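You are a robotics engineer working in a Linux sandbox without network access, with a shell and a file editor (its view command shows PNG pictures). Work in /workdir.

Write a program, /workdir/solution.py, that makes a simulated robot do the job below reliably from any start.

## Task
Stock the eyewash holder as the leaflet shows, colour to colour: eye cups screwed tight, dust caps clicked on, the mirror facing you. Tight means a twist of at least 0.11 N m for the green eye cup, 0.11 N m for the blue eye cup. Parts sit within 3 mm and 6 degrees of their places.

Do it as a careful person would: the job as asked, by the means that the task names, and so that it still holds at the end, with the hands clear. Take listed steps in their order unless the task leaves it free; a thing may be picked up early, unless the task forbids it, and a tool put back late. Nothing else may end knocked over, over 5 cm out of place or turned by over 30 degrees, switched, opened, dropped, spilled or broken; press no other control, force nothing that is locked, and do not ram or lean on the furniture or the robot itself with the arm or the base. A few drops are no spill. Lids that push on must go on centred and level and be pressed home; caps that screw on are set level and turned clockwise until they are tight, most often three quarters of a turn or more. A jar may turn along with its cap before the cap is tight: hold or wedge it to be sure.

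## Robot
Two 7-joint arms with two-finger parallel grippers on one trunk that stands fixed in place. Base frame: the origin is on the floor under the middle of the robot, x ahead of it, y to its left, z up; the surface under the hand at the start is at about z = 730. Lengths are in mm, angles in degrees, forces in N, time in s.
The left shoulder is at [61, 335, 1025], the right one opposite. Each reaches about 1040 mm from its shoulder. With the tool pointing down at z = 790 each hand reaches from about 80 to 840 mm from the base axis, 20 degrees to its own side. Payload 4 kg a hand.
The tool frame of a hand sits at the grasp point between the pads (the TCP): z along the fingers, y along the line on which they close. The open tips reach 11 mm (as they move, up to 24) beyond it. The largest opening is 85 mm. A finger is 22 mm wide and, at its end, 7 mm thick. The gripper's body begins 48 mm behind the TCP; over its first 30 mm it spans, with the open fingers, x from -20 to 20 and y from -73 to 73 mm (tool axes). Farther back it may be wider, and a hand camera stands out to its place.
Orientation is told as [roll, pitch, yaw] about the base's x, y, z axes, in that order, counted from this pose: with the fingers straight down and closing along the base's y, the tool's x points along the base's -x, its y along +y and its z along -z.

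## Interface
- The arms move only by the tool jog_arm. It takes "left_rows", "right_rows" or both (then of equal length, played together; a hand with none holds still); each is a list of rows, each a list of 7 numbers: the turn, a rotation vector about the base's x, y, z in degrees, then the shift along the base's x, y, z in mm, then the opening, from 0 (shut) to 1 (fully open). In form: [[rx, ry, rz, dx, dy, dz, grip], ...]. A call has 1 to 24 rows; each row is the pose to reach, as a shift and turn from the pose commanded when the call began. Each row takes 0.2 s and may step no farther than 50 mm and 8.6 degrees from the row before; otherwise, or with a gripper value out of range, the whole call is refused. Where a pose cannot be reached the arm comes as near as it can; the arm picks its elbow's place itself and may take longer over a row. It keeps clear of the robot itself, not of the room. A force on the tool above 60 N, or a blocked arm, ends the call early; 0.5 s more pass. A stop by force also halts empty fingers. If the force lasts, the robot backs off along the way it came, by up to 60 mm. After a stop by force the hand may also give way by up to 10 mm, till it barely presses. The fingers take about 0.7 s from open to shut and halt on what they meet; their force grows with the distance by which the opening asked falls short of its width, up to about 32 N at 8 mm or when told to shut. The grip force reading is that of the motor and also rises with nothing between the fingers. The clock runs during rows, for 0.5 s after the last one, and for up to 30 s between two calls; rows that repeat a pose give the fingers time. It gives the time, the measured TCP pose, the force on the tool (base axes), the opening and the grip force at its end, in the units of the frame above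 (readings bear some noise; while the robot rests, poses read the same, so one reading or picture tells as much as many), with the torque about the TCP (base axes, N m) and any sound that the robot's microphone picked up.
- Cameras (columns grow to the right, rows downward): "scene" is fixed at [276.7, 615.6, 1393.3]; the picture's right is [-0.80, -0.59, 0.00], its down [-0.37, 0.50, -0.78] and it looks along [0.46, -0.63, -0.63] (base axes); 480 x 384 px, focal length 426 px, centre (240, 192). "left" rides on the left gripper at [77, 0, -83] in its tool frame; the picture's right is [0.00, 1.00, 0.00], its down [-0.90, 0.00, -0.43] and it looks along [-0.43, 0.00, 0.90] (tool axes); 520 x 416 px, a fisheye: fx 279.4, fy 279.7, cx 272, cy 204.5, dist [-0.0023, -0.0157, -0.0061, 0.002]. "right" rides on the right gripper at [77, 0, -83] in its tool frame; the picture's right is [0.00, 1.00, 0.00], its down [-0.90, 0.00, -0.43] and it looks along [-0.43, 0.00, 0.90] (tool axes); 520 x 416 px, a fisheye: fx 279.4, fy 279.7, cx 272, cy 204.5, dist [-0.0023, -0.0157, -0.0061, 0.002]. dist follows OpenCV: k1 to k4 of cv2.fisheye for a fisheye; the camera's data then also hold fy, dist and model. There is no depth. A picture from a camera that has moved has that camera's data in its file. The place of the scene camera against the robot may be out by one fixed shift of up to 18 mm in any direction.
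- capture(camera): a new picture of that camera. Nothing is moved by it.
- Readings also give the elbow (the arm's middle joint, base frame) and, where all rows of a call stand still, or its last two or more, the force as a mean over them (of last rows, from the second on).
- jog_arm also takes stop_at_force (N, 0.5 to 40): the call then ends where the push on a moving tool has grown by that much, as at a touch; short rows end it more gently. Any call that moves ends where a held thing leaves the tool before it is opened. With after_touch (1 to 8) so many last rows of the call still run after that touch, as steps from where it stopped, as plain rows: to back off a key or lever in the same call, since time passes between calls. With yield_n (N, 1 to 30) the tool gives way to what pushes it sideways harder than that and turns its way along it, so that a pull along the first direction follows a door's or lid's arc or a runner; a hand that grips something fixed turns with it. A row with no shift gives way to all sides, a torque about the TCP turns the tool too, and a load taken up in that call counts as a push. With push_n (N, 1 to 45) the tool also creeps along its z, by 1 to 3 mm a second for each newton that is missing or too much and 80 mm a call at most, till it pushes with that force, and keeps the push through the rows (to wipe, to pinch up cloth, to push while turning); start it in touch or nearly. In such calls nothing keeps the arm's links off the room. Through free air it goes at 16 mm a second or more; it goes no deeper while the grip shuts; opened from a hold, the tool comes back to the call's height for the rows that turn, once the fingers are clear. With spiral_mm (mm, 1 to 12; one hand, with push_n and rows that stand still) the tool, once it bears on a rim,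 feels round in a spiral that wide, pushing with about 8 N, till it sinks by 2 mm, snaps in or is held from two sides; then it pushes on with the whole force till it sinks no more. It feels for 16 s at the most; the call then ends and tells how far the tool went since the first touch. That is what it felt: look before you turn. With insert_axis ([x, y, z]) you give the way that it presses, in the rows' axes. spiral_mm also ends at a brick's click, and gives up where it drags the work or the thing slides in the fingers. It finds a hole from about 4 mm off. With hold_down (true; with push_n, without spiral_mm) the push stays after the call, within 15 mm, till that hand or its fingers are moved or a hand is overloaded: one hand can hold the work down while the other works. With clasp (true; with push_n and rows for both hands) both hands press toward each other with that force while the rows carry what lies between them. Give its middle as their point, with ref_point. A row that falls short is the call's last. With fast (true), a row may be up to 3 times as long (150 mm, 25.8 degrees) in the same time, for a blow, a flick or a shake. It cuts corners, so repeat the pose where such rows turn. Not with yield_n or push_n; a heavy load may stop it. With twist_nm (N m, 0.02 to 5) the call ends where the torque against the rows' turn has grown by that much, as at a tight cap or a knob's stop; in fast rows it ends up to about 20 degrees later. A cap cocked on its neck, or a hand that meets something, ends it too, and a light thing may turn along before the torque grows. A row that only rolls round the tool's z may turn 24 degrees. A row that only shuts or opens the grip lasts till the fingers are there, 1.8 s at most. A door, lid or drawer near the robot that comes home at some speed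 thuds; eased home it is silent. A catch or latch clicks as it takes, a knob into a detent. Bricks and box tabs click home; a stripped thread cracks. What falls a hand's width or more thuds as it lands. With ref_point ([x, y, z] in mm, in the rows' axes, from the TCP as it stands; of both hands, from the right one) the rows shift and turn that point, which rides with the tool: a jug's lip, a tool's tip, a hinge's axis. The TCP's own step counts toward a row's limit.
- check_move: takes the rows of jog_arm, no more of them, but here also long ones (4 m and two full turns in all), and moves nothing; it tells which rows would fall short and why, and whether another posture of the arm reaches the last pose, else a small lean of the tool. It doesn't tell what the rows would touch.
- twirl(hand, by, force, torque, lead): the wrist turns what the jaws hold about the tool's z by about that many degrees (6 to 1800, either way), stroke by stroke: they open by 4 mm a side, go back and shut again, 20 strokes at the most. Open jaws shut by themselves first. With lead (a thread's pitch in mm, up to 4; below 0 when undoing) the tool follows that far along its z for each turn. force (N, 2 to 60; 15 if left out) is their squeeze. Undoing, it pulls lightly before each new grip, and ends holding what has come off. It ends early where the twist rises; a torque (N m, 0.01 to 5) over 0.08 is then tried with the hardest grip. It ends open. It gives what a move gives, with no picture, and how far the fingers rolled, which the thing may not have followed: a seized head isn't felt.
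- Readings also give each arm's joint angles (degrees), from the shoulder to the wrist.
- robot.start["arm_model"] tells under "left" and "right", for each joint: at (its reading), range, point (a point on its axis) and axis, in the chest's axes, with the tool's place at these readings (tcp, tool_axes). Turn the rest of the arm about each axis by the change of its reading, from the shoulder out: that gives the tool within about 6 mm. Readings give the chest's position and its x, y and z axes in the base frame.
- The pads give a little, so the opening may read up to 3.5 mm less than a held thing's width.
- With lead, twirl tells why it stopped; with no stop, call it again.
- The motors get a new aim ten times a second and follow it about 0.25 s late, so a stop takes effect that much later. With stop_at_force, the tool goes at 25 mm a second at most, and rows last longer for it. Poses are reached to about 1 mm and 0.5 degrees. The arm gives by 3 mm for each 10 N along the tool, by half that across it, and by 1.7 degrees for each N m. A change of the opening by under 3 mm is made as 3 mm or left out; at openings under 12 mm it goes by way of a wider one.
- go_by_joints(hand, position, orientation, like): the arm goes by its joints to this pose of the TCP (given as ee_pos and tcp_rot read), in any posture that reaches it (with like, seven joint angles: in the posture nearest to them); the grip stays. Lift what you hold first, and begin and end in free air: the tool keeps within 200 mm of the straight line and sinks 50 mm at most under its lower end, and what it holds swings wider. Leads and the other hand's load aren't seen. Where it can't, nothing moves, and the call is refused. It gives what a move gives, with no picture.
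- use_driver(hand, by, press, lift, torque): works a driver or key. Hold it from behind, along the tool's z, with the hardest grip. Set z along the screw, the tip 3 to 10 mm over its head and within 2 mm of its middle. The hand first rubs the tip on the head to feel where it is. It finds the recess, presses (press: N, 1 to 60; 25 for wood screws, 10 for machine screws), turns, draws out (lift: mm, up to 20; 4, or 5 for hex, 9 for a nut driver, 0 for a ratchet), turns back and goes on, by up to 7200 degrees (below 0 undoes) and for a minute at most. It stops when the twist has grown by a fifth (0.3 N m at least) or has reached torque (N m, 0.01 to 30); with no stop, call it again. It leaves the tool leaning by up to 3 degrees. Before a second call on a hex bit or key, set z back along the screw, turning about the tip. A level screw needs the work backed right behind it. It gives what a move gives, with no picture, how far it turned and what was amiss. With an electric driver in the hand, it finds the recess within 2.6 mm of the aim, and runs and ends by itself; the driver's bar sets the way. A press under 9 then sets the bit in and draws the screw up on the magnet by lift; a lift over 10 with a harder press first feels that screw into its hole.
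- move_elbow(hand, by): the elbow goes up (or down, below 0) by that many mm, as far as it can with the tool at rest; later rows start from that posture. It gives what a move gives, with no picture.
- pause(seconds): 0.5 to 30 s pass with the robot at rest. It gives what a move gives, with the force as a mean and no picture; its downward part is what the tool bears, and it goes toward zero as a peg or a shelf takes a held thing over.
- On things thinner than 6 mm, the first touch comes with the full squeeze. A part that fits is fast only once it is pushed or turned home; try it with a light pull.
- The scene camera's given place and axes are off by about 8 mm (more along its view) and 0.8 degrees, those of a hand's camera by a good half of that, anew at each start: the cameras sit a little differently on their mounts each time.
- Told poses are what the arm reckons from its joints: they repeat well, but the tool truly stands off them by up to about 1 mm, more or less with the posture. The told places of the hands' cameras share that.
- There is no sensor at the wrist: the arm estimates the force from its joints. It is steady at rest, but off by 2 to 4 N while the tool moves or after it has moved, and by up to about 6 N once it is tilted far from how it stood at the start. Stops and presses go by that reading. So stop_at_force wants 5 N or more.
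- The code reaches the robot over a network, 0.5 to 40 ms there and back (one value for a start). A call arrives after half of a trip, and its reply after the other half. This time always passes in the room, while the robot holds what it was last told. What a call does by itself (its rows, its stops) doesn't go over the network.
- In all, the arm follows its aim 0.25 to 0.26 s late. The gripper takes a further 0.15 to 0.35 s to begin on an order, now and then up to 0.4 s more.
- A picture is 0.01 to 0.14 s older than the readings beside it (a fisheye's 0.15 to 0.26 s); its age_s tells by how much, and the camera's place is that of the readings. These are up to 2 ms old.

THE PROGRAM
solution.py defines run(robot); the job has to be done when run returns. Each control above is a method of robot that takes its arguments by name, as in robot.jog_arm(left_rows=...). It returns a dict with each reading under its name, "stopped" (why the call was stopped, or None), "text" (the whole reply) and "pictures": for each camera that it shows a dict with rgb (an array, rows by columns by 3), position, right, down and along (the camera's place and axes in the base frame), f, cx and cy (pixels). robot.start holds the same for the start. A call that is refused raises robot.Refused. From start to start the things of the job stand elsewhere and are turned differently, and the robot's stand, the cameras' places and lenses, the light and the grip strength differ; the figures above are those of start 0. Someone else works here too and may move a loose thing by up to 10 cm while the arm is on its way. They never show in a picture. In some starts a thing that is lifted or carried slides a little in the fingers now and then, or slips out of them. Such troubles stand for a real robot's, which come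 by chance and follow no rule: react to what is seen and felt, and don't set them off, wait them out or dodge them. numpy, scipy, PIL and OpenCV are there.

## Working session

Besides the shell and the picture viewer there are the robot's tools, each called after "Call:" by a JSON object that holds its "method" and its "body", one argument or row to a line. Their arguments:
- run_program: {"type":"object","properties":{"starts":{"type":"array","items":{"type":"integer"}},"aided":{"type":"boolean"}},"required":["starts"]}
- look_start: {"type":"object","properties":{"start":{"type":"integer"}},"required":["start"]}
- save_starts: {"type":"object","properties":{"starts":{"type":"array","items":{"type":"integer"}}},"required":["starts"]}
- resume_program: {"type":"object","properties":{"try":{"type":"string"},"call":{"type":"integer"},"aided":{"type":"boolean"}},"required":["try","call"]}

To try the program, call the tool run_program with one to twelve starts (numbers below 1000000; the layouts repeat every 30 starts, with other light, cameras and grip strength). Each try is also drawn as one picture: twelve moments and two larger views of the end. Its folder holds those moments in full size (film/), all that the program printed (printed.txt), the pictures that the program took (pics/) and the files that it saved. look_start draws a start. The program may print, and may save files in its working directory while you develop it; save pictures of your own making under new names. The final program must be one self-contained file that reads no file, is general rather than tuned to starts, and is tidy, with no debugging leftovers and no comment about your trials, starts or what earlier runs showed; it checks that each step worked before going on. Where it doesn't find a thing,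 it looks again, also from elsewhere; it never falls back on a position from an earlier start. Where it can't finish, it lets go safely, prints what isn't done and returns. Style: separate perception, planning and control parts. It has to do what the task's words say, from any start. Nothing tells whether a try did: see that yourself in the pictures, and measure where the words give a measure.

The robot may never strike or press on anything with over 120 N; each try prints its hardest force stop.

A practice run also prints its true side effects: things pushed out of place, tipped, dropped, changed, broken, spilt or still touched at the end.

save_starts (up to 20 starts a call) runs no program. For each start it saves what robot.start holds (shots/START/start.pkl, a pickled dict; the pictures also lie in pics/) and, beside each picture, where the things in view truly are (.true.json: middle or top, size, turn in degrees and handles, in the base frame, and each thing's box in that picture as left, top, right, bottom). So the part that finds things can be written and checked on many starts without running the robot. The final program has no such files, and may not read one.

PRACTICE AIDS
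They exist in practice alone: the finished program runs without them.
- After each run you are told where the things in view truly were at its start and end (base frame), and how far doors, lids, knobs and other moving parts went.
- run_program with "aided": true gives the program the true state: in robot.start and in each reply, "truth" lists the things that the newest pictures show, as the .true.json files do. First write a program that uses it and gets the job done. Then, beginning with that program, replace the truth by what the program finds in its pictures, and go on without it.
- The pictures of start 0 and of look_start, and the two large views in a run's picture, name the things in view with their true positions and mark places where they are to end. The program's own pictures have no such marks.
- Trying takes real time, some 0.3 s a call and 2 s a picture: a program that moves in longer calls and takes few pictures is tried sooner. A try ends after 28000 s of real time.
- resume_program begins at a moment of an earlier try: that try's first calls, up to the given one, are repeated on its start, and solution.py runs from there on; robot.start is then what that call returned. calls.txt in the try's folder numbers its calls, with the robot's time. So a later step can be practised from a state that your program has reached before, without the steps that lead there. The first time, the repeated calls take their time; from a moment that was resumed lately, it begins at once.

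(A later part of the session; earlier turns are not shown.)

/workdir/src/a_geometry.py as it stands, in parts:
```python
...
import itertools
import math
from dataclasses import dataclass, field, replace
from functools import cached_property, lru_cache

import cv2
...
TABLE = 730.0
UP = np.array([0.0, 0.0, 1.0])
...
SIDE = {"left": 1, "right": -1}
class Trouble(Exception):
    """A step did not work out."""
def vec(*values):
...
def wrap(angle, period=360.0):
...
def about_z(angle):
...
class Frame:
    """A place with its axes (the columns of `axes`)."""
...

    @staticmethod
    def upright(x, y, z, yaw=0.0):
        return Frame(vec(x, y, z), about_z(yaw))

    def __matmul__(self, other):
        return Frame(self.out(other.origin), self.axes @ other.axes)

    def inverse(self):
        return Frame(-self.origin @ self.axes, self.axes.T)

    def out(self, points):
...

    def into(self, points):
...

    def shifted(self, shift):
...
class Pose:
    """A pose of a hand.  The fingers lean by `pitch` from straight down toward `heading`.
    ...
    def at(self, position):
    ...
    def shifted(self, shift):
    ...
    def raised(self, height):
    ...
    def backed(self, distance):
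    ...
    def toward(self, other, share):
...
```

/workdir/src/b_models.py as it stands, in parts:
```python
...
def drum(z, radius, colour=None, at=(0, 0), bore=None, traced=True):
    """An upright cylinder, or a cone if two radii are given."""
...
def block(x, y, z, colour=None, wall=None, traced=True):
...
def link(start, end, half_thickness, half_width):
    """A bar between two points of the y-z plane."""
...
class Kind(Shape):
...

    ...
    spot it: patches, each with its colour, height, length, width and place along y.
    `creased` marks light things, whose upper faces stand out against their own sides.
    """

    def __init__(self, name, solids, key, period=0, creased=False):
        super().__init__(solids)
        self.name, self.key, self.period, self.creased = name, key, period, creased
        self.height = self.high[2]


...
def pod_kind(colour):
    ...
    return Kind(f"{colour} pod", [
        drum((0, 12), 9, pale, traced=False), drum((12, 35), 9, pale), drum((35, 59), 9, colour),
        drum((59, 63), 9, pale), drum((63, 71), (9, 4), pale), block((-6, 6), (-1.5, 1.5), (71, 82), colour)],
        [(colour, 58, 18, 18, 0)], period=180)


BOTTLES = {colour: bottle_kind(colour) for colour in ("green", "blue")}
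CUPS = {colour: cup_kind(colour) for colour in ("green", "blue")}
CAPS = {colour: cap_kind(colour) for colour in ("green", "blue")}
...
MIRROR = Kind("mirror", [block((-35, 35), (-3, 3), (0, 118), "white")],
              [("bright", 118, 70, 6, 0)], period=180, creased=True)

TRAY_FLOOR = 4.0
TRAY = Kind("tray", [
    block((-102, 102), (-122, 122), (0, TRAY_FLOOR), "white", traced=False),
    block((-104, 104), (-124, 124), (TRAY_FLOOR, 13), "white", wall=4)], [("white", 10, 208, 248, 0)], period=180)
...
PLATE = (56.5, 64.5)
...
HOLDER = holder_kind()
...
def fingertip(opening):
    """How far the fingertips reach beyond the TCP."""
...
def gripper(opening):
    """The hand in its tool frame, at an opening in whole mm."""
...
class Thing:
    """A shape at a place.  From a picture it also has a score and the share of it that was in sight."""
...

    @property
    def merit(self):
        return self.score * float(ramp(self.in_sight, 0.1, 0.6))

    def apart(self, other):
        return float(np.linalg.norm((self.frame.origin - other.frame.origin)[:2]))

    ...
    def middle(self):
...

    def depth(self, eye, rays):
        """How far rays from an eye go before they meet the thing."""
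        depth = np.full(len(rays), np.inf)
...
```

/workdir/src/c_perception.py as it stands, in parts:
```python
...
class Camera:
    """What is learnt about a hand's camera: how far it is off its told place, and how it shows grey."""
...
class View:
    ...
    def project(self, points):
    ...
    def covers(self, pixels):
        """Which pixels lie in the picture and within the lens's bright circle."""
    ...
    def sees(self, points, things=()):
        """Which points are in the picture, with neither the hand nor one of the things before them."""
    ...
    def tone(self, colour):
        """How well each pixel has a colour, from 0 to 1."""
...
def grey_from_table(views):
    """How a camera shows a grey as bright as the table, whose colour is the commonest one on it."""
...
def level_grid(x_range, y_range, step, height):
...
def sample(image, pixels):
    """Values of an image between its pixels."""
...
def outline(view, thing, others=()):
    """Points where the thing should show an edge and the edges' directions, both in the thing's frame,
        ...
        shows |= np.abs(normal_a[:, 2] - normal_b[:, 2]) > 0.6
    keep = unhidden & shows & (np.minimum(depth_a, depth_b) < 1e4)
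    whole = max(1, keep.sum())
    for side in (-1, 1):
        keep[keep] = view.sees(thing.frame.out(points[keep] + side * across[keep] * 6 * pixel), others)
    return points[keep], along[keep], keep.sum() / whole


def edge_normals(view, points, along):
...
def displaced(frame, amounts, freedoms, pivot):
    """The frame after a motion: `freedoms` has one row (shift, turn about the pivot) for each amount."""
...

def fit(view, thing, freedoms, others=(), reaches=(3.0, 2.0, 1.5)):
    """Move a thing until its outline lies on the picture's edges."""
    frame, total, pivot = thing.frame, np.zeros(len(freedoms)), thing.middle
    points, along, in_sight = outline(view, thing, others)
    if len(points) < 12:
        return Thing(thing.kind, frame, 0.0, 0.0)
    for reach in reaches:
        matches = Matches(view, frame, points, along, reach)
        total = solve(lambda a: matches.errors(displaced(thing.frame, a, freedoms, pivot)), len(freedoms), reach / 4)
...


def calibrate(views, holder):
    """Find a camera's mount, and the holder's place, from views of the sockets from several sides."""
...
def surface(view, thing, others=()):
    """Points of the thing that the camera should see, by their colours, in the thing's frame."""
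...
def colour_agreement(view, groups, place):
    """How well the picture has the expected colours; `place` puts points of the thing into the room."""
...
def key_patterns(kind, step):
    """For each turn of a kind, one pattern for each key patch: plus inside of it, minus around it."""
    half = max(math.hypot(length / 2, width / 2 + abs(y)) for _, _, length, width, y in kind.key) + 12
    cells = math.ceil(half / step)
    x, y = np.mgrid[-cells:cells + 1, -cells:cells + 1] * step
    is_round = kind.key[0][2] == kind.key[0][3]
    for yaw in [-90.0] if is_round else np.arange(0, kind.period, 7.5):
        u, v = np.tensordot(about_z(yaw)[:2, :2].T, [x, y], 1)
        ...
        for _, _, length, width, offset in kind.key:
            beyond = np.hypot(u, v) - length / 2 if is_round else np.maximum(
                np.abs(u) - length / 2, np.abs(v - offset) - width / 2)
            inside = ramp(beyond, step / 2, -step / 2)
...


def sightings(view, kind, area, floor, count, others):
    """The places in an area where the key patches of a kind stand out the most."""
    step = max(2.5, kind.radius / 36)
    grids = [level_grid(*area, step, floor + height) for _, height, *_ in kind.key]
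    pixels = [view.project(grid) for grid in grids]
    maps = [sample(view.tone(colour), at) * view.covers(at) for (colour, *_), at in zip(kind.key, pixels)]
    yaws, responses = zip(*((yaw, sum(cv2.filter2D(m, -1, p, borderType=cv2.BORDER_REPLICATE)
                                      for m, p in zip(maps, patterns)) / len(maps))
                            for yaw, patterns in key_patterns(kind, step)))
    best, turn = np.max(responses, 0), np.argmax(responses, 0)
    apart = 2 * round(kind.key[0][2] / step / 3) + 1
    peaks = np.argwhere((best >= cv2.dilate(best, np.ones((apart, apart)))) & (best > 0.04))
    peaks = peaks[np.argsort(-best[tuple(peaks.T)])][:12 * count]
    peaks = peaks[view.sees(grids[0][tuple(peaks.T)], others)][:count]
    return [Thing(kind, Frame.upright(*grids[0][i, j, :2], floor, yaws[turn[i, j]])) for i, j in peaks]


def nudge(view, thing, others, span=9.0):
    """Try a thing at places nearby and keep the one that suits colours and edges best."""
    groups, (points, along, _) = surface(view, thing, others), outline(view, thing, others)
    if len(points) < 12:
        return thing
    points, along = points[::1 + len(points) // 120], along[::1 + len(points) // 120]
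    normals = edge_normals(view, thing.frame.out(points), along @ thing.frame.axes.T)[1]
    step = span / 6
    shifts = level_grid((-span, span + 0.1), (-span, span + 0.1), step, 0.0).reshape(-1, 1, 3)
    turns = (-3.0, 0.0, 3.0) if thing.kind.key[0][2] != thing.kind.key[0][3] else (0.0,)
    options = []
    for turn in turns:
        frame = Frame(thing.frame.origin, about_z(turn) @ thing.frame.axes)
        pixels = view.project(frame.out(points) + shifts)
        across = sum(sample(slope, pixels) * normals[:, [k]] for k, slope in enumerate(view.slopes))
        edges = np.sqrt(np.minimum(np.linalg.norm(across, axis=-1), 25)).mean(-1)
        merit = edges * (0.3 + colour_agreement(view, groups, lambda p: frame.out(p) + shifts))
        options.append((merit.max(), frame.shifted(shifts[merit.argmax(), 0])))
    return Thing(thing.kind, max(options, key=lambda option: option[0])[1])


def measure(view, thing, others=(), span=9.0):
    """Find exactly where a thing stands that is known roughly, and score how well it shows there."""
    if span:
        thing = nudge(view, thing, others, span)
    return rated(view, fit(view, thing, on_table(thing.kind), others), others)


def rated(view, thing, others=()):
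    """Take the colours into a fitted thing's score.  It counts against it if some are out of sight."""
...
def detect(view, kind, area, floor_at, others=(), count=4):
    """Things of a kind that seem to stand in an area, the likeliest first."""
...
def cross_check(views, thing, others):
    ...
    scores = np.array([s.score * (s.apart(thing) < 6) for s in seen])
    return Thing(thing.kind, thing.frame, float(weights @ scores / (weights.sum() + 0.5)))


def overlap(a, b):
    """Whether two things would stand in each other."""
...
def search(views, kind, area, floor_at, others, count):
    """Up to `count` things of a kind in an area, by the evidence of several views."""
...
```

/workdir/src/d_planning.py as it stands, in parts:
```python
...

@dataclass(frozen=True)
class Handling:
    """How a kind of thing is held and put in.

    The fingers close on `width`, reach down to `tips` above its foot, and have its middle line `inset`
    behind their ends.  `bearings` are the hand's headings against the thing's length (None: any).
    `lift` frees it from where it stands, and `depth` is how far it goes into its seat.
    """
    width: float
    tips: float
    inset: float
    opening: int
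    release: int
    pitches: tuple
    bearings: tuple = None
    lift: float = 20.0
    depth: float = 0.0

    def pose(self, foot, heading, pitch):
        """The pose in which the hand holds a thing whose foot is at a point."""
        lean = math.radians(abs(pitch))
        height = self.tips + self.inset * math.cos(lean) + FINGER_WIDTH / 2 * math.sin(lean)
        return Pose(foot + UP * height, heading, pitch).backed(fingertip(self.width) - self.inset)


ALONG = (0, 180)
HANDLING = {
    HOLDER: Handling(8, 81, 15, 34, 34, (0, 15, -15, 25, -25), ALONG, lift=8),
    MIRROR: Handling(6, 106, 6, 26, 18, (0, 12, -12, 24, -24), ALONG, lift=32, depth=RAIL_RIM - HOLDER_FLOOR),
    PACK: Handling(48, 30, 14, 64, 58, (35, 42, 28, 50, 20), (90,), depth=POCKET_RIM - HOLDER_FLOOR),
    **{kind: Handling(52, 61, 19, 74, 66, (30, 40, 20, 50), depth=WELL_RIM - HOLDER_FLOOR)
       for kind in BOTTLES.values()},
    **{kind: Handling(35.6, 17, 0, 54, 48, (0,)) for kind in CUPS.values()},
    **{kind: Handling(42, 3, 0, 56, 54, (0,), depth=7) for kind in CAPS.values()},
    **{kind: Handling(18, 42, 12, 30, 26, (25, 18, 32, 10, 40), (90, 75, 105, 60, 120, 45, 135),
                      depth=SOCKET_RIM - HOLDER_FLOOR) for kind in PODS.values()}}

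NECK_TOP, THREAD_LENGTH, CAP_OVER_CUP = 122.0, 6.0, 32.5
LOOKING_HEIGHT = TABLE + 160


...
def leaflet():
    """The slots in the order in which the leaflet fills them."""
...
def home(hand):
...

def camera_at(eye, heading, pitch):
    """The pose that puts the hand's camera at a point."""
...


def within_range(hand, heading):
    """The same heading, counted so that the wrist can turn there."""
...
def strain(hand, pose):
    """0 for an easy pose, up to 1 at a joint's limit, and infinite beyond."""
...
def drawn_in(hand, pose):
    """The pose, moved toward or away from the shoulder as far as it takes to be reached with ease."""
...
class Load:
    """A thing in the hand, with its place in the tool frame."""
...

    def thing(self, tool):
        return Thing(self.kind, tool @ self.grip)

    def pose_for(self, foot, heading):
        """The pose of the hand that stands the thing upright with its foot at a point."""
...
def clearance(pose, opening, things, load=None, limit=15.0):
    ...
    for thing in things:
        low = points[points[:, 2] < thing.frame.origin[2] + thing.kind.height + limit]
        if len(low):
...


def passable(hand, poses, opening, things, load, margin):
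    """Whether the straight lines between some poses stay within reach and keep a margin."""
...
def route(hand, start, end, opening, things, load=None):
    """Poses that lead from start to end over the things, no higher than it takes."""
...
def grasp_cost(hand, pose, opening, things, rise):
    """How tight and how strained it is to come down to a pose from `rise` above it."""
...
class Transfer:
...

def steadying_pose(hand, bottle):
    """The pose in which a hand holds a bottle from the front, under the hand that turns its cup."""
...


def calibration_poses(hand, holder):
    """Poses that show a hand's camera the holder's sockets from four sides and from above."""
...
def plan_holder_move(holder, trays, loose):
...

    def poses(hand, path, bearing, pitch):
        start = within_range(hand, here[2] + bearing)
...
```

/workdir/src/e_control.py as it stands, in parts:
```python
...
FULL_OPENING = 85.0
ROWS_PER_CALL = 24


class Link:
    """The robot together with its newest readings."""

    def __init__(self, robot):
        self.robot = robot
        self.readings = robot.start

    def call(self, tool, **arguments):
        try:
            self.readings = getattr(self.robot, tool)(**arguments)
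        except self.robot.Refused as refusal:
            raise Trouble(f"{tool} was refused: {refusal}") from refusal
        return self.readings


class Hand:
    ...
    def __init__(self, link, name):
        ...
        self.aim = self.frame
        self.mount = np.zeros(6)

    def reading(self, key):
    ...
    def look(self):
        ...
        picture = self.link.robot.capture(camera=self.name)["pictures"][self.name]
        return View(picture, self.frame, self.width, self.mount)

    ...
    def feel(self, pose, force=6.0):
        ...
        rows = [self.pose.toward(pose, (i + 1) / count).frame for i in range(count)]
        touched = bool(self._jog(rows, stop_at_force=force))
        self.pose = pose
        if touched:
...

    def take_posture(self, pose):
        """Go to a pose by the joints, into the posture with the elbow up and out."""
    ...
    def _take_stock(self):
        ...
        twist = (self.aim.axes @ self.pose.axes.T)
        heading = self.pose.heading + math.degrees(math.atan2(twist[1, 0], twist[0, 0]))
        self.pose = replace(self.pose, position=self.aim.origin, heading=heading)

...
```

```bash
cd /workdir; python - <<'E'
p='/workdir/src/d_planning.py';s=open(p).read()
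s=s.replace("Handling(18, 42, 12, 30, 26,","Handling(18, 45, 12, 30, 26,").replace("Handling(48, 30, 14, 64, 58,","Handling(48, 36, 14, 64, 58,")
a=s.index('@dataclass(frozen=True)\nclass Transfer');b=s.index('def steadying_pose')
s=s[:a]+'''@dataclass(frozen=True)
class Transfer:
    """The way to move a part: by which hand, at what pitch, and the bearings for taking and for putting."""
    hand: str
    pitch: float
    take: float
    put: float
    cost: float

    def grasp(self, part):
        heading = within_range(self.hand, part.frame.yaw + self.take)
        return HANDLING[part.kind].pose(part.frame.origin, heading, self.pitch)


def plan_transfer(hand, part, seat, things):
    """The easiest way for a hand to bring a part to a seat, or None."""
    handling = HANDLING[part.kind]

    def cost(frame, bearing, pitch, opening, rise):
        pose = handling.pose(frame.origin, within_range(hand, frame.yaw + bearing), pitch)
        return grasp_cost(hand, pose, opening, things, rise) + abs(pose.heading + 20 * SIDE[hand]) / 200

    best = None
    for rank, pitch in enumerate(handling.pitches):
        bearings = handling.bearings or range(0, 360, 15)
        put = {b: cost(seat, b, pitch, handling.release, handling.depth + 25) for b in bearings}
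        take = {b: cost(part.frame, b, pitch, handling.opening, 16) for b in bearings}
        pairs = zip(bearings, bearings) if handling.bearings else [(min(take, key=take.get), min(put, key=put.get))]
        for a, b in pairs:
            total = take[a] + put[b] + 0.4 * rank
            if total < (best.cost if best else math.inf):
                best = Transfer(hand, pitch, a, b, total)
    return best


def choose_part(parts, seat, things):
    """The part to take for a seat, and how.  The hand on its own side is preferred."""
    options = []
    for part in parts:
        others = [thing for thing in things if thing is not part]
        for hand in sorted(SIDE, key=lambda name: -SIDE[name] * part.frame.origin[1]):
            transfer = plan_transfer(hand, part, seat, others)
            if transfer:
                options.append((transfer.cost + np.linalg.norm(part.frame.origin - seat.origin) / 40, part, transfer))
                break
    if not options:
        raise Trouble("no hand can bring it to its place")
    return min(options, key=lambda option: option[0])[1:]


'''+s[b:]
a=s.index('    def poses(hand, path, bearing, pitch):')
s=s[:a]+'''    def carry(path):
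        """The least strained way of holding the plate all along a path."""
        for pitch, hand, bearing in itertools.product(handling.pitches, SIDE, handling.bearings):
            turned = within_range(hand, here[2] + bearing) - here[2]
            way = [handling.pose(Frame.upright(x, y, TABLE, yaw).out(vec(0, np.mean(PLATE), 0)), yaw + turned, pitch)
                   for x, y, yaw in path]
            if all(strain(hand, pose.raised(40)) <= 1 for pose in way):
                effort = max(strain(hand, a.toward(b, share).raised(rise)) for a, b in zip(way, way[1:])
                             for share in np.linspace(0, 1, 7) for rise in (0, 40))
                yield 8 * effort + abs(pitch) / 8, hand, way

    short_way, paths = wrap(-90 - here[2]), []
    pivots = level_grid((goal[0] - 20, here[0] + 41), (goal[1] - 80, goal[1] + 81), 20.0, 0.0).reshape(-1, 3)
    for turn in (short_way, short_way - math.copysign(360, short_way)):
        end = vec(*goal[:2], here[2] + turn)
        paths += [[here, end]] + [[here, vec(x, y, here[2]), vec(x, y, end[2]), end]
                                  for x, y, _ in (here, goal, *pivots)]
    gaps = [gap(path) for path in paths]
    costs = [np.linalg.norm(np.diff(path, axis=0), axis=1).sum() / 60 - room for path, room in zip(paths, gaps)]
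    best = (math.inf, None, None)
    for i in np.argsort(costs):
        if gaps[i] > 2 and costs[i] < best[0] - 3:
            for effort, hand, way in sorted(carry(paths[i]), key=lambda option: option[0]):
                if costs[i] + effort < best[0] and passable(hand, way, handling.opening, loose, None, 8):
                    best = (costs[i] + effort, hand, way)
    if best[1] is None:
        raise Trouble("there is no room to turn the holder")
    return best[1:]
'''
s=s.replace("low = points[points[:, 2] < thing.frame.origin[2] + thing.kind.height + limit]","low = points[points[:, 2] < thing.top + limit]")
s=s.replace('''    def thing(self, tool):
        return Thing(self.kind, tool @ self.grip)
''','''    @staticmethod
    def taken(part, tool, bearing):
        """An upright part as it sits between the fingers once they have closed on it."""
        up = UP @ tool.axes
        axes = Pose(tool.origin, bearing, math.degrees(math.atan2(up[0], -up[2]))).axes.T
        return Load(part.kind, Frame(tool.into(part.frame.origin) * [1, 0, 1], axes))

    def thing(self, tool):
        return Thing(self.kind, tool @ self.grip)
''')
open(p,'w').write(s)

p='/workdir/src/b_models.py';s=open(p).read()
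s=s.replace('''    def depth(self, eye, rays):
        """How far rays from''','''    @property
    def top(self):
        return self.middle[2] + np.abs(self.frame.axes[2]) @ (self.kind.high - self.kind.middle)

    def depth(self, eye, rays):
        """How far rays from''')
s=s.replace('''    `creased` marks light things, whose upper faces stand out against their own sides.
''','''    `creased` marks light things, whose upper faces stand out against their own sides.
    `stand` is the height of the collar or posts that hold it upright on its tray.
''')
s=s.replace('''    def __init__(self, name, solids, key, period=0, creased=False):
        super().__init__(solids)
        self.name, self.key, self.period, self.creased = name, key, period, creased
        self.height = self.high[2]
''','''    def __init__(self, name, solids, key, period=0, creased=False, stand=0.0):
        super().__init__(solids)
        self.name, self.key, self.period, self.creased, self.stand = name, key, period, creased, stand
        self.height = self.high[2]
''')
s=s.replace('''        drum((0, 12), 9, pale, traced=False), drum((12, 35), 9, pale), drum((35, 59), 9, colour),
        drum((59, 63), 9, pale), drum((63, 71), (9, 4), pale), block((-6, 6), (-1.5, 1.5), (71, 82), colour)],
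        [(colour, 58, 18, 18, 0)], period=180)''','''        drum((0, 35), 9, pale), drum((35, 59), 9, colour), drum((59, 63), 9, pale), drum((63, 71), (9, 4), pale),
        block((-6, 6), (-1.5, 1.5), (71, 82), colour)], [(colour, 58, 18, 18, 0)], stand=14)''')
s=s.replace('''[("bright", 118, 70, 6, 0)], period=180, creased=True)''','''[("bright", 118, 70, 6, 0)], period=180, creased=True, stand=25)''')
open(p,'w').write(s)

p='/workdir/src/c_perception.py';s=open(p).read()
s=s.replace('''    keep = unhidden & shows & (np.minimum(depth_a, depth_b) < 1e4)
''','''    keep = unhidden & shows & (np.minimum(depth_a, depth_b) < 1e4)
    if kind.stand:
        keep &= thing.frame.out(points)[:, 2] > TABLE + TRAY_FLOOR + kind.stand
''')
s=s.replace('''def fit(view, thing, freedoms, others=(), reaches=(3.0, 2.0, 1.5)):
    """Move a thing until its outline lies on the picture's edges."""
    frame, total, pivot = thing.frame, np.zeros(len(freedoms)), thing.middle
''','''def fit(view, thing, freedoms, others=(), pivot=None):
    """Move a thing until its outline lies on the picture's edges."""
    frame, pivot = thing.frame, thing.middle if pivot is None else pivot
''').replace("    for reach in reaches:\n","    for reach in (3.0, 2.0, 1.5):\n")
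a=s.index('def sightings(');b=s.index('def measure(')
s=s[:a]+'''def sightings(view, kind, area, floor, count, others):
    """The places in an area where the key patches of a kind stand out the most."""
    step = max(2.5, kind.radius / 36)
    yaws, patterns = zip(*key_patterns(kind, step))
    border = len(patterns[0][0]) // 2
    wider = [(low - border * step, high + border * step) for low, high in area]
    grids = [level_grid(*wider, step, floor + height) for _, height, *_ in kind.key]
    pixels = [view.project(grid) for grid in grids]
    maps = [sample(view.tone(colour), at) * view.covers(at) for (colour, *_), at in zip(kind.key, pixels)]
    responses = [sum(cv2.matchTemplate(m, p, cv2.TM_CCORR) for m, p in zip(maps, turned)) / len(maps)
                 for turned in patterns]
    best, turn = np.max(responses, 0), np.argmax(responses, 0)
    places = grids[0][border:-border, border:-border]
    apart = 2 * round(kind.key[0][2] / step / 3) + 1
    peaks = np.argwhere((best >= cv2.dilate(best, np.ones((apart, apart)))) & (best > 0.04))
    peaks = peaks[np.argsort(-best[tuple(peaks.T)])][:12 * count]
    peaks = peaks[view.sees(places[tuple(peaks.T)], others)][:count]
    return [Thing(kind, Frame.upright(*places[i, j, :2], floor, yaws[turn[i, j]])) for i, j in peaks]


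def nudge(view, thing, others, frames, shifts):
    """Try a thing in some frames, each with many shifts, and keep what suits colours and edges best."""
    groups, (points, along, _) = surface(view, thing, others), outline(view, thing, others)
    if len(points) < 12:
        return thing
    points, along = points[::1 + len(points) // 120], along[::1 + len(points) // 120]
    options = []
    for frame in frames:
        normals = edge_normals(view, frame.out(points), along @ frame.axes.T)[1]
        pixels = view.project(frame.out(points) + shifts[:, None])
        across = sum(sample(slope, pixels) * normals[:, [k]] for k, slope in enumerate(view.slopes))
        edges = np.sqrt(np.minimum(np.linalg.norm(across, axis=-1), 25)).mean(-1)
        merit = edges * (0.3 + colour_agreement(view, groups, lambda p, f=frame: f.out(p) + shifts[:, None]))
        options.append((merit.max(), frame.shifted(shifts[merit.argmax()])))
    return Thing(thing.kind, max(options, key=lambda option: option[0])[1])


def spread(span, first, second):
    """A square of shifts along two directions."""
    steps = np.linspace(-span, span, 13)
    return np.array([a * first + b * second for a in steps for b in steps])


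'''+s[b:]
s=s.replace('''    if span:
        thing = nudge(view, thing, others, span)
''','''    if span:
        turns = (-3, 0, 3) if thing.kind.period else (0,)
        frames = [Frame(thing.frame.origin, about_z(turn) @ thing.frame.axes) for turn in turns]
        thing = nudge(view, thing, others, frames, spread(span, *np.eye(3)[:2]))
''')
s=s.replace('''    is_round = kind.key[0][2] == kind.key[0][3]
    for yaw in [-90.0] if is_round else np.arange(0, kind.period, 7.5):''','''    for yaw in np.arange(-180, kind.period - 180, 7.5) if kind.period else [-90]:''').replace("length / 2 if is_round else np.maximum(\n                np.abs(u) - length / 2, np.abs(v - offset) - width / 2)","length / 2\n            if kind.period:\n                beyond = np.maximum(np.abs(u) - length / 2, np.abs(v - offset) - width / 2)")
s=s.replace('''    return Thing(thing.kind, thing.frame, float(weights @ scores / (weights.sum() + 0.5)))''','''    return Thing(thing.kind, thing.frame, math.sqrt(thing.merit * (weights @ scores) / (weights.sum() + 0.5)))''')
s+='''

def measure_in_hand(view, thing, others):
    """Find how a thing sits between the fingers, where it can slide and swing in the plane of the pads."""
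    x, y, z = view.tool.axes.T
    freedoms = np.array([[*2 * x, 0, 0, 0], [*2 * z, 0, 0, 0], [0, 0, 0, *3 * y]])
    pads = view.tool.origin + 10 * z
    best = rated(view, fit(view, thing, freedoms, others, pads), others)
    for swing, span in ((12, 9.0), (4, 3.0)):
        frames = [displaced(thing.frame, vec(0, 0, turn / 3), freedoms, pads) for turn in np.linspace(-swing, swing, 9)]
        thing = nudge(view, thing, others, frames, spread(span, x, z))
    slipped = rated(view, fit(view, thing, freedoms, others, pads), others)
    return slipped if slipped.score > 1.15 * best.score else best


WORKING_AREA = ((400, 960), (-560, 560))
SEEN = 0.25


class Scene:
    """What is known to be on the table."""

    def __init__(self):
        self.holder, self.trays, self.loose, self.stocked = None, [], [], {}

    def things(self, *left_out):
        everything = [self.holder, *self.stocked.values(), *self.loose, *self.trays]
        return [thing for thing in everything if thing is not None and thing not in left_out]

    def tray_under(self, point):
        return next((tray for tray in self.trays if np.all(np.abs(tray.frame.into(point)[:2]) < TRAY.high[:2])), None)

    def floor_at(self, point):
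        return TABLE + TRAY_FLOOR * (point is None or self.tray_under(point) is not None)

    def put_holder(self, frame):
        """Note a new place of the holder; what is in it goes along."""
        if self.holder is None:
            self.holder = Thing(HOLDER, frame)
        change = frame @ self.holder.frame.inverse()
        for thing in (self.holder, *self.stocked.values()):
            thing.frame = change @ thing.frame

    def find_holder(self, views, area=WORKING_AREA):
        found = [thing for view in views for thing in detect(view, HOLDER, area, lambda _: TABLE, count=2)]
        best = max(found, key=lambda thing: thing.merit, default=None)
        if best is None or best.merit < SEEN:
            return False
        self.put_holder(best.frame)
        return True

    def find_trays(self, views):
        found = search(views, TRAY, ((400, 790), WORKING_AREA[1]), lambda _: TABLE, [self.holder], 2)
        self.trays = [tray for tray in found if tray.score > SEEN]
        return len(self.trays) == 2

    def find_parts(self, views, wanted):
        """Look for so many loose parts of each kind, on the trays first; tell whether all were found."""
        self.loose = []
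        front = min(tray.frame.origin[0] for tray in self.trays) - TRAY.high[1] - 40
        table = ((front, WORKING_AREA[0][1]), WORKING_AREA[1])
        for kind in sorted(wanted, key=lambda kind: -kind.height):
            others, found = self.things(*self.trays), []
            if kind not in BOTTLES.values():
                for tray in self.trays:
                    area = [(middle - 135, middle + 135) for middle in tray.frame.origin[:2]]
                    found += [part for part in search(views, kind, area, self.floor_at, others, wanted[kind])
                              if part.score > 0.18 and self.tray_under(part.frame.origin)]
            if len(found) < wanted[kind] and kind is not MIRROR:
                found += [part for part in search(views, kind, table, self.floor_at, others + found, wanted[kind])
                          if part.score > SEEN]
            self.loose += [self._squared(part) for part in sorted(found, key=lambda part: -part.score)[:wanted[kind]]]
        return len(self.loose) == sum(wanted.values())

    def _squared(self, part):
        """The part with its front toward the robot; round parts are taken to be turned like their tray."""
        tray = self.tray_under(part.frame.origin)
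        yaw = tray.frame.yaw if tray and not part.kind.period else part.frame.yaw
        return Thing(part.kind, Frame.upright(*part.frame.origin, wrap(yaw + 90, 180) - 90), part.score)

    def follow(self, view, thing, hiding=()):
        """Measure a thing anew, and look around for it if it has gone; tell whether it was seen."""
        others = [*self.things(thing, *self.trays), *hiding]
        seen = measure(view, thing, others)
        if seen.merit < SEEN + 0.1 and thing not in self.stocked.values():
            area = [(middle - 130, middle + 130) for middle in thing.frame.origin[:2]]
            floor_at = self.floor_at if thing is not self.holder else lambda _: TABLE
            around = [found for found in detect(view, thing.kind, area, floor_at, others, 6)
                      if found.merit > max(SEEN + 0.1, 1.5 * seen.merit)
                      and not any(overlap(found, other) for other in others if other not in self.stocked.values())]
            if around:
                seen = around[0] if thing is self.holder else self._squared(around[0])
        if seen.merit < SEEN:
            return False
        if thing is self.holder:
            self.put_holder(seen.frame)
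        else:
            thing.frame = seen.frame
        return True

    def follow_around(self, view, part):
        """Measure a loose part anew, with whatever is near it and well in sight."""
        for thing in (self.holder, *self.loose):
            near = thing is not part and thing.apart(part) < 80 + thing.kind.radius
            if near and outline(view, thing, self.things(thing, *self.trays))[2] > 0.7:
                self.follow(view, thing)
        return self.follow(view, part)
'''
open(p,'w').write(s)

p='/workdir/src/e_control.py';s=open(p).read()
s=s.replace('''        self.readings = robot.start

''','''        self.readings = robot.start
        self.sounds = []

''').replace('''from refusal
        return self.readings''','''from refusal
        if self.readings.get("heard"):
            self.sounds.append(str(self.readings["heard"]))
        return self.readings''').replace('"""The robot together with its newest readings."""','"""The robot together with its newest readings and what it has heard."""')
s=s.replace("        self.mount = np.zeros(6)\n","        self.camera = Camera()\n        self.load = None\n").replace("self.width, self.mount)","self.width, self.camera)")
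s=s.replace('''    def take_posture(self, pose):''','''    def bring(self, point, target):
        """Correct the hand sideways until a point of its tool frame is over a target."""
        for _ in range(4):
            miss = (target - self.frame.out(point)) * [1, 1, 0]
            if np.linalg.norm(miss) < 0.3:
                return
            self.pose = self.pose.shifted(miss)
            self._jog([self.pose.frame] * 2)

    def press(self, force, enough):
        """Push down step by step until `enough` says so or the force is reached; then let up."""
        start = self.pose
        for _ in range(30):
            if enough() or self.reading("force")[2] > force:
                break
            self.pose = self.pose.raised(-3)
            if self._jog([self.pose.frame] * 2):
                self._take_stock()
                break
        self.move(start.raised(3), step=10)

    def screw(self, angle, torque):
        """Turn what is held along its thread; tell how far the fingers rolled and whether it got tight."""
        reply = self.link.call("twirl", hand=self.name, by=angle, force=20, torque=torque,
                               lead=math.copysign(THREAD_PITCH, angle))
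        self._take_stock()
        self.opening = self.width
        return abs(reply["fingers rolled"]), "torque" in (reply["stopped"] or "")

    def take_posture(self, pose):''')
s=s.replace('''        heading = self.pose.heading + math.degrees(math.atan2(twist[1, 0], twist[0, 0]))
        self.pose = replace(self.pose, position=self.aim.origin, heading=heading)''','''        heading = self.pose.heading + math.degrees(math.atan2(twist[1, 0], twist[0, 0]))
        self.pose = replace(self.pose, position=self.aim.origin, heading=within_range(self.name, heading))''')
s=s.replace('''        touched = bool(self._jog(rows, stop_at_force=force))
''','''        touched = bool(self._jog(rows, stop_at_force=force))
''')
s=s.replace("ROWS_PER_CALL = 24\n","ROWS_PER_CALL = 24\nTHREAD_PITCH = 3.0\n")
open(p,'w').write(s)
E
cat > src/f_job.py <<'E'


# ======================================================================================
# The job
# ======================================================================================

ATTEMPTS = 3
CUP_TORQUE = 0.2
CAP_FORCE = 48.0


class Job:
    """Stocks the holder step by step, and checks each step before the next."""

    def __init__(self, robot):
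        self.link = Link(robot)
        self.hands = {name: Hand(self.link, name) for name in SIDE}
        self.scene = Scene()
        self.slots = leaflet()
        self.finished = set()

    def run(self):
        """Do the job and return the names of what could not be done."""
        try:
            self.get_ready()
            self.persist("turning the holder", self.turn_holder)
            for slot in self.slots:
                if slot.base is None or slot.base in self.finished:
                    self.persist(slot.name, self.stock, slot)
        except Trouble as trouble:
            print(f"Cannot go on: {trouble}.")
        for hand in self.hands.values():
            self.let_go(hand)
        return [slot.name for slot in self.slots if slot not in self.finished]

    def persist(self, name, step, *arguments):
        """Try a step; after trouble, clear the hands, look at everything anew and try again."""
        for _ in range(ATTEMPTS):
            try:
                step(*arguments)
                return
            except Trouble as trouble:
                print(f"{name}: {trouble}.")
                for hand in self.hands.values():
                    self.let_go(hand)
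                self.survey()

    # ---- Getting about

    def other(self, hand):
        return self.hands["right" if hand.name == "left" else "left"]

    def go(self, hand, pose, opening=None):
        """Bring a hand to a pose by a clear way."""
        things = self.scene.things()
        things.append(Thing(gripper(int(self.other(hand).width)), self.other(hand).frame))
        width = hand.width if hand.load else max(hand.width, opening or 0)
        hand.move(*route(hand.name, hand.pose, pose, min(width, FULL_OPENING), things, hand.load), opening=opening)

    def park(self, hand):
        if sum(hand.pose.gap(home(hand.name))) > 1:
            self.go(hand, home(hand.name))

    def use(self, name):
        """A hand to work with, once the other one is out of the way."""
        self.park(self.other(self.hands[name]))
        return self.hands[name]

    def let_go(self, hand):
        """Put down what a hand may hold and bring it home."""
        try:
            if hand.load:
                self.set_down(hand)
            self.park(hand)
        except Trouble as trouble:
            print(f"Clearing the {hand.name} hand: {trouble}.")
            hand.move(drawn_in(hand.name, hand.pose.raised(max(0.0, 1000 - hand.pose.position[2]))))
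            hand.take_posture(home(hand.name))

    def set_down(self, hand):
        hand.load = None

    # ---- Finding things

    def look_from(self, name, poses):
        hand, views = self.use(name), []
        for pose in poses:
            self.go(hand, pose, FULL_OPENING)
            views.append(hand.look())
        return views

    def get_ready(self):
        """Take up the working posture, get to know the cameras, and find everything."""
        for hand in self.hands.values():
            hand.take_posture(home(hand.name))
        views = {name: self.look_from(name, survey_poses(name)) for name in SIDE}
        for name, hand in self.hands.items():
            hand.camera.grey = grey_from_table(views[name])
        if not self.scene.find_holder([*views["left"], *views["right"]]):
            self.look_further(self.scene.find_holder, [], "the holder")
        for name in reversed(SIDE):
            self.calibrate_camera(name)
        self.survey()

    def calibrate_camera(self, name):
        camera = self.hands[name].camera
        for _ in range(ATTEMPTS):
            views, holders = [], []
            for pose in calibration_poses(name, self.scene.holder):
                view, = self.look_from(name, [pose])
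                before = self.scene.holder.frame
                if self.scene.follow(view, self.scene.holder):
                    if np.linalg.norm(self.scene.holder.frame.origin - before.origin) > 22:
                        views, holders = [], []
                    views.append(view)
                    holders.append(replace(self.scene.holder))
            if len(views) >= 3:
                mount, frame, misfit = calibrate(views, holders)
                if misfit < 0.4:
                    camera.mount = mount
                    self.scene.put_holder(frame)
                    return
            self.scene.find_holder(self.look_from(name, survey_poses(name)))
        raise Trouble(f"the {name} camera could not be calibrated")

    def look_further(self, find, views, what):
        """Add views from other places until a search succeeds."""
        for name in SIDE:
            views = views + self.look_from(name, further_poses(name))
            if find(views):
                return
        raise Trouble(f"{what} could not be found")

    def survey(self):
        """Find the holder, the trays and the parts that are still loose."""
        views = [view for name in SIDE for view in self.look_from(name, survey_poses(name))]
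        self.scene.find_holder(views)
        if not self.scene.trays and not self.scene.find_trays(views):
            self.look_further(self.scene.find_trays, views, "the trays")
        wanted = Counter(slot.kind for slot in self.slots if slot not in self.scene.stocked)
        if not self.scene.find_parts(views, wanted):
            with suppress(Trouble):
                self.look_further(lambda more: self.scene.find_parts(more, wanted), views, "some parts")

    # ---- The steps

    def turn_holder(self):
        """Set the holder between the trays with its front toward the robot."""
        scene, handling = self.scene, HANDLING[HOLDER]
        for _ in range(ATTEMPTS + 1):
            plan = plan_holder_move(scene.holder, scene.trays, scene.loose)
            if plan is None:
                return
            hand, way = self.use(plan[0]), plan[1]
            self.go(hand, drawn_in(hand.name, way[0].raised(60)), handling.opening)
            planned = scene.holder.frame
            if not scene.follow(hand.look(), scene.holder):
                raise Trouble("the holder is not where it was")
            change = scene.holder.frame @ planned.inverse()
            if np.linalg.norm(change.out(way[0].position) - way[0].position) > 4 or abs(change.yaw) > 3:
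                continue
            hand.move(way[0].raised(36))
            if hand.feel(way[0]):
                hand.move(hand.pose.raised(40))
                raise Trouble("the fingers met something on the way to the back plate")
            self.close_on(hand, handling)
            load = Load(HOLDER, hand.frame.inverse() @ scene.holder.frame)
            try:
                hand.move(*(pose.raised(handling.lift + 6) for pose in way), step=15)
                hand.feel(way[-1].raised(-3), force=12)
            finally:
                carried = load.thing(hand.frame).frame
                scene.put_holder(Frame.upright(*carried.origin[:2], TABLE, carried.yaw))
                hand.grip(handling.release)
                hand.move(hand.pose.raised(40))
            view, = self.look_from(hand.name, calibration_poses(hand.name, scene.holder)[:1])
            if not scene.follow(view, scene.holder):
                raise Trouble("the holder is not where it was set down")
        raise Trouble("the holder does not come to face the robot")

    def stock(self, slot):
        """Fill one slot."""
        if slot not in self.scene.stocked:
            hand, bearing = self.take(slot)
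            self.put(hand, slot, bearing)
            if slot.kind in CUPS.values():
                self.screw_on(hand, slot)
            self.release(hand, slot)
        if slot.kind in CAPS.values():
            self.click_on(hand, slot)
        self.confirm(hand, slot)
        self.finished.add(slot)
        print(f"The {slot.name} is in place.")

    def seat(self, slot):
        """Where a slot's part has to go, by what was last seen of what it sits in or on."""
        if slot.base is None:
            return self.scene.holder.frame @ slot.seat
        return self.scene.stocked[slot.base].frame @ slot.base.seat.inverse() @ slot.seat

    def take(self, slot):
        """Pick up a part for a slot.  Gives the hand and the bearing at which to put it."""
        scene, handling = self.scene, HANDLING[slot.kind]
        parts = [part for part in scene.loose if part.kind is slot.kind]
        if not parts:
            raise Trouble("none is to be seen")
        for _ in range(ATTEMPTS + 1):
            part, transfer = choose_part(parts, self.seat(slot), scene.things())
            hand, grasp, planned = self.use(transfer.hand), transfer.grasp(part), replace(part)
            self.go(hand, drawn_in(hand.name, grasp.raised(max(45, LOOKING_HEIGHT - grasp.position[2]))),
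                    handling.opening)
            if not scene.follow_around(hand.look(), part):
                raise Trouble("it is not where it was")
            if part.apart(planned) < 8:
                break
        else:
            raise Trouble("it keeps moving")
        entry = slot.kind.height - handling.tips + 6
        self.go(hand, transfer.grasp(part).raised(entry))
        if hand.feel(transfer.grasp(part)):
            hand.move(hand.pose.raised(entry))
            raise Trouble("the fingers met something on the way down")
        seen = measure(hand.look(), part, scene.things(part, *scene.trays), span=3)
        if seen.merit > SEEN:
            part.frame = seen.frame
        hand.bring(np.zeros(3), transfer.grasp(part).position)
        tool = hand.frame
        self.close_on(hand, handling)
        hand.load = Load.taken(part, tool, transfer.take)
        scene.loose.remove(part)
        hand.move(hand.pose.raised(handling.lift), step=10)
        return hand, transfer.put

    def close_on(self, hand, handling):
        width = hand.grip(0)
        if not -4.5 < width - handling.width < 2.5:
            hand.grip(handling.opening)
            hand.move(hand.pose.raised(45))
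            raise Trouble(f"the fingers closed on {width:.0f} mm instead of {handling.width:.0f}")

    def look_while_holding(self, hand, slot):
        """Measure anew how the part sits in the hand, and where its seat is."""
        scene, view = self.scene, hand.look()
        if hand.width < HANDLING[slot.kind].width - 4.5:
            hand.load = None
            raise Trouble("it slipped out of the fingers")
        held = measure_in_hand(view, hand.load.thing(view.tool), [])
        if held.score > SEEN:
            hand.load = Load(slot.kind, view.tool.inverse() @ held.frame)
        hiding = [hand.load.thing(view.tool)]
        seen = scene.follow(view, scene.holder, hiding)
        if slot.base is not None:
            seen = scene.follow(view, scene.stocked[slot.base], hiding)
        return seen

    def put(self, hand, slot, bearing):
        """Bring the part in the hand into its seat."""
        handling = HANDLING[slot.kind]
        rest = THREAD_LENGTH if slot.kind in CUPS.values() else 0.0

        def over_seat(height):
            seat = self.seat(slot)
            return hand.load.pose_for(seat.origin + UP * (rest + height), within_range(hand.name, seat.yaw + bearing))

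        hover = handling.depth + (12 if slot.base is None else 25)
        self.go(hand, drawn_in(hand.name, over_seat(max(hover + 30, TABLE + 120 - self.seat(slot).origin[2]))))
        self.look_while_holding(hand, slot)
        for _ in range(ATTEMPTS + 1):
            self.go(hand, over_seat(hover))
            if not self.look_while_holding(hand, slot):
                raise Trouble("its place is not to be seen")
            hand.move(over_seat(handling.depth + 4), step=10)
            hand.bring(hand.load.grip.origin, self.seat(slot).origin)
            hand.feel(hand.pose.raised(-handling.depth - 10), force=7)
            short = hand.load.thing(hand.frame).frame.origin[2] - self.seat(slot).origin[2] - rest
            if short < 4:
                return
            hand.move(hand.pose.raised(hover - short), step=10)
        raise Trouble("it does not go in")

    def release(self, hand, slot):
        handling = HANDLING[slot.kind]
        hand.grip(handling.release)
        hand.load = None
        self.scene.stocked[slot] = Thing(slot.kind, self.seat(slot))
        hand.move(hand.pose.raised(slot.kind.height - handling.tips + 25), step=15)

    def screw_on(self, hand, slot):
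        """Turn the cup that rests on its bottle until it is tight, while the other hand holds the bottle."""
        helper = self.other(hand)
        hold = steadying_pose(helper.name, self.scene.stocked[slot.base])
        self.go(helper, hold.backed(75), 70)
        helper.move(hold, step=15)
        try:
            helper.grip(0)
            rolled, tight = hand.screw(1080, CUP_TORQUE)
            hand.grip(0)
            start = hand.pose
            fast = hand.feel(start.raised(12))
            hand.move(start, step=10)
        finally:
            helper.grip(70)
            helper.move(hold.backed(75), step=15)
        if not (tight and fast and rolled > 240):
            raise Trouble("it does not screw tight")

    def click_on(self, hand, slot):
        """Press the cap home with the shut fingertips."""
        top = self.scene.stocked[slot].frame.out(UP * slot.kind.height)
        hand.move(hand.pose.at(top + UP * (fingertip(0) + 8)), opening=0)
        hand.grip(0)
        hand.feel(hand.pose.raised(-14))
        heard = len(self.link.sounds)
        hand.press(CAP_FORCE, lambda: len(self.link.sounds) > heard)
        hand.move(hand.pose.raised(25))

    def confirm(self, hand, slot):
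        """See that the part is in its seat."""
        scene, view = self.scene, hand.look()
        scene.follow(view, scene.holder)
        thing = scene.stocked[slot]
        seen = measure(view, thing, scene.things(thing, *scene.trays), span=3)
        if seen.merit > SEEN and seen.apart(thing) < 3:
            thing.frame = seen.frame


def run(robot):
    missing = Job(robot).run()
    print("Not done: " + ", ".join(missing) if missing else "The holder is stocked.")
E
python - <<'E'
p='/workdir/src/a_geometry.py';s=open(p).read()
s=s.replace("import math\n","import math\nfrom collections import Counter\nfrom contextlib import suppress\n");open(p,'w').write(s)
p='/workdir/src/d_planning.py';s=open(p).read()
s=s.replace('''def camera_at(''','''def survey_poses(hand):
    """Poses from which a hand's camera sees its half of the table."""
    side = SIDE[hand]
    return [Pose(vec(580, 50 * side, 1040), 0, 20), Pose(vec(690, 270 * side, 1020), 0, 32), home(hand)]


def further_poses(hand):
    side = SIDE[hand]
    return [Pose(vec(470, 200 * side, 1000), 0, 10), Pose(vec(740, 100 * side, 1000), 0, 40),
            Pose(vec(720, 430 * side, 1000), 0, 35), Pose(vec(600, 380 * side, 980), 0, 15)]


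def camera_at(''');open(p,'w').write(s)
E
cat > tmp/t_sur.py <<'E'
from t_det import *
t0=time.time()
for f in FILES[int(sys.argv[1])::2]:
    d=pickle.load(open(f,'rb'));T=full_truth(d);vs=[]
    for h in 'lr':
        if (f,h) not in M: continue
        cam=Camera(M[f,h]);v=[mkview(d[h+'_'+k],cam) for k in('s0','s1','s2')];cam.grey=grey_from_table(v);vs+=v
    if len(vs)<6: continue
    t1=time.time();S=Scene();ok=[S.find_holder(vs),S.find_trays(vs),S.find_parts(vs,Counter(s.kind for s in leaflet()))]
    E=[(r,min([r.apart(t) for t in T if t.kind is r.kind],default=999)) for r in S.things()]
    print(f[-20:-9],ok,'%.1fs'%(time.time()-t1),'min %.2f'%min(r.score for r,e in E),[(r.kind.name,round(r.score,2),round(e)) for r,e in E if e>7 or r.score<.3],len(S.loose))
E
export OMP_NUM_THREADS=1 OPENBLAS_NUM_THREADS=1; (python tmp/t_sur.py 0 & python tmp/t_sur.py 1; wait)
```

```text
/019_start1 [True, False, False] 11.3s min 0.25 [('pink pod', 0.29, 9), ('eye pad pack', 0.25, 134), ('green eye cup', 0.26, 5), ('green dust cap', 0.36, 8), ('tray', 0.39, 31)] 14
019_start11 [True, False, False] 9.4s min 0.39 [('eye pad pack', 0.41, 136)] 15
019_start16 [True, True, True] 9.6s min 0.32 [] 17
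019_start20 [True, True, True] 9.7s min 0.34 [('tray', 0.34, 29)] 17
019_start25 [True, True, True] 9.6s min 0.47 [] 17
/019_start4 [True, True, True] 9.5s min 0.42 [] 17
/018_start0 [True, True, True] 9.7s min 0.44 [] 17
/018_start7 [True, True, True] 9.6s min 0.28 [('blue eye cup', 0.28, 3)] 17
019_start10 [True, True, True] 8.7s min 0.24 [('pink pod', 0.38, 9), ('eye pad pack', 0.43, 8), ('green eye cup', 0.24, 6), ('tray', 0.48, 8)] 17
019_start12 [True, True, True] 9.1s min 0.33 [] 17
/019_start2 [True, True, True] 10.3s min 0.32 [('tray', 0.36, 30)] 17
019_start21 [True, True, False] 9.2s min 0.39 [('mirror', 0.72, 8)] 16
/019_start3 [True, True, True] 9.1s min 0.31 [('tray', 0.31, 27)] 17
/019_start6 [True, True, True] 9.5s min 0.41 [] 17
```

```bash
cd /workdir; cat > tmp/v3.py <<'E'
from t_det import *
ims=[];ns=[]
for st,h in((2,'r'),(1,'r'),(11,'r'),(3,'l'),(20,'l')):
  f=f'/workdir/runs/019_start{st}/data.pkl';d=pickle.load(open(f,'rb'))
  cam=Camera(M[f,h]);vs={k:mkview(d[h+'_'+k],cam) for k in('s0','s1','s2')};cam.grey=grey_from_table(vs.values())
  T=[t for t in full_truth(d) if t.kind is TRAY][h=='r']
  for k in('s0','s1'):
    v=vs[k];R=sightings(v,TRAY,((400,790),(-560,560)),730.,3,[]);print(st,k,[(t.frame.origin[:2].round(),t.frame.yaw) for t in R],T.frame.origin[:2].round(),T.frame.yaw,round(measure(v,T).merit,2))
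    X,Y=np.meshgrid(np.arange(-160,160,1.),np.arange(160,-160,-1.));at=v.project(T.frame.out(np.stack([X,Y,0*X+10],-1)))
    im=np.dstack([sample(v.tone('white'),at)*255]*3)*.6+sample(v.rgb,at)*.6;cv2.rectangle(im,(56,36),(264,284),(255,0,0));ims.append(im);ns.append(f'{st}{k}')
montage(ims,ns,5,gam=1)
E
python tmp/v3.py
```

```text
2 s0 [(array([ 638., -241.]), -7.499999999999999), (array([400., 205.]), -97.5), (array([400., -47.]), -67.5)] [ 606. -254.] -95.0 0.65
2 s1 [(array([ 634., -250.]), -7.499999999999999), (array([625., 254.]), -29.999999999999996), (array([643.,  16.]), -119.99999999999999)] [ 606. -254.] -95.0 0.75
1 s0 [(array([ 544., -295.]), -14.999999999999998), (array([787., -11.]), -142.5), (array([535., 236.]), -90.0)] [ 517. -285.] -100.0 0.81
1 s1 [(array([ 548., -304.]), -7.499999999999999), (array([760., 250.]), -97.5), (array([ 787., -133.]), -45.0)] [ 517. -285.] -100.0 0.76
11 s0 [(array([ 571., -290.]), -7.499999999999999), (array([787., -25.]), -150.0), (array([539., 250.]), -75.0)] [ 534. -300.] -95.0 0.72
11 s1 [(array([ 571., -299.]), -180.0), (array([557., 205.]), -90.0), (array([778., 106.]), -90.0)] [ 534. -300.] -95.0 0.57
3 s0 [(array([562., 250.]), -172.5), (array([782.,  34.]), -157.5), (array([400.,   2.]), -112.5)] [529. 259.] -89.0 0.58
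3 s1 [(array([562., 268.]), -180.0), (array([ 787., -119.]), -7.499999999999999), (array([787., -25.]), -97.5)] [529. 259.] -89.0 0.58
20 s0 [(array([521., 187.]), -90.0), (array([782.,   7.]), -172.5), (array([782., 556.]), -172.5)] [521. 191.] -90.0 0.58
20 s1 [(array([530., 196.]), -82.5), (array([787.,  70.]), -90.0), (array([782., -83.]), -105.00000000000001)] [521. 191.] -90.0 0.56
```

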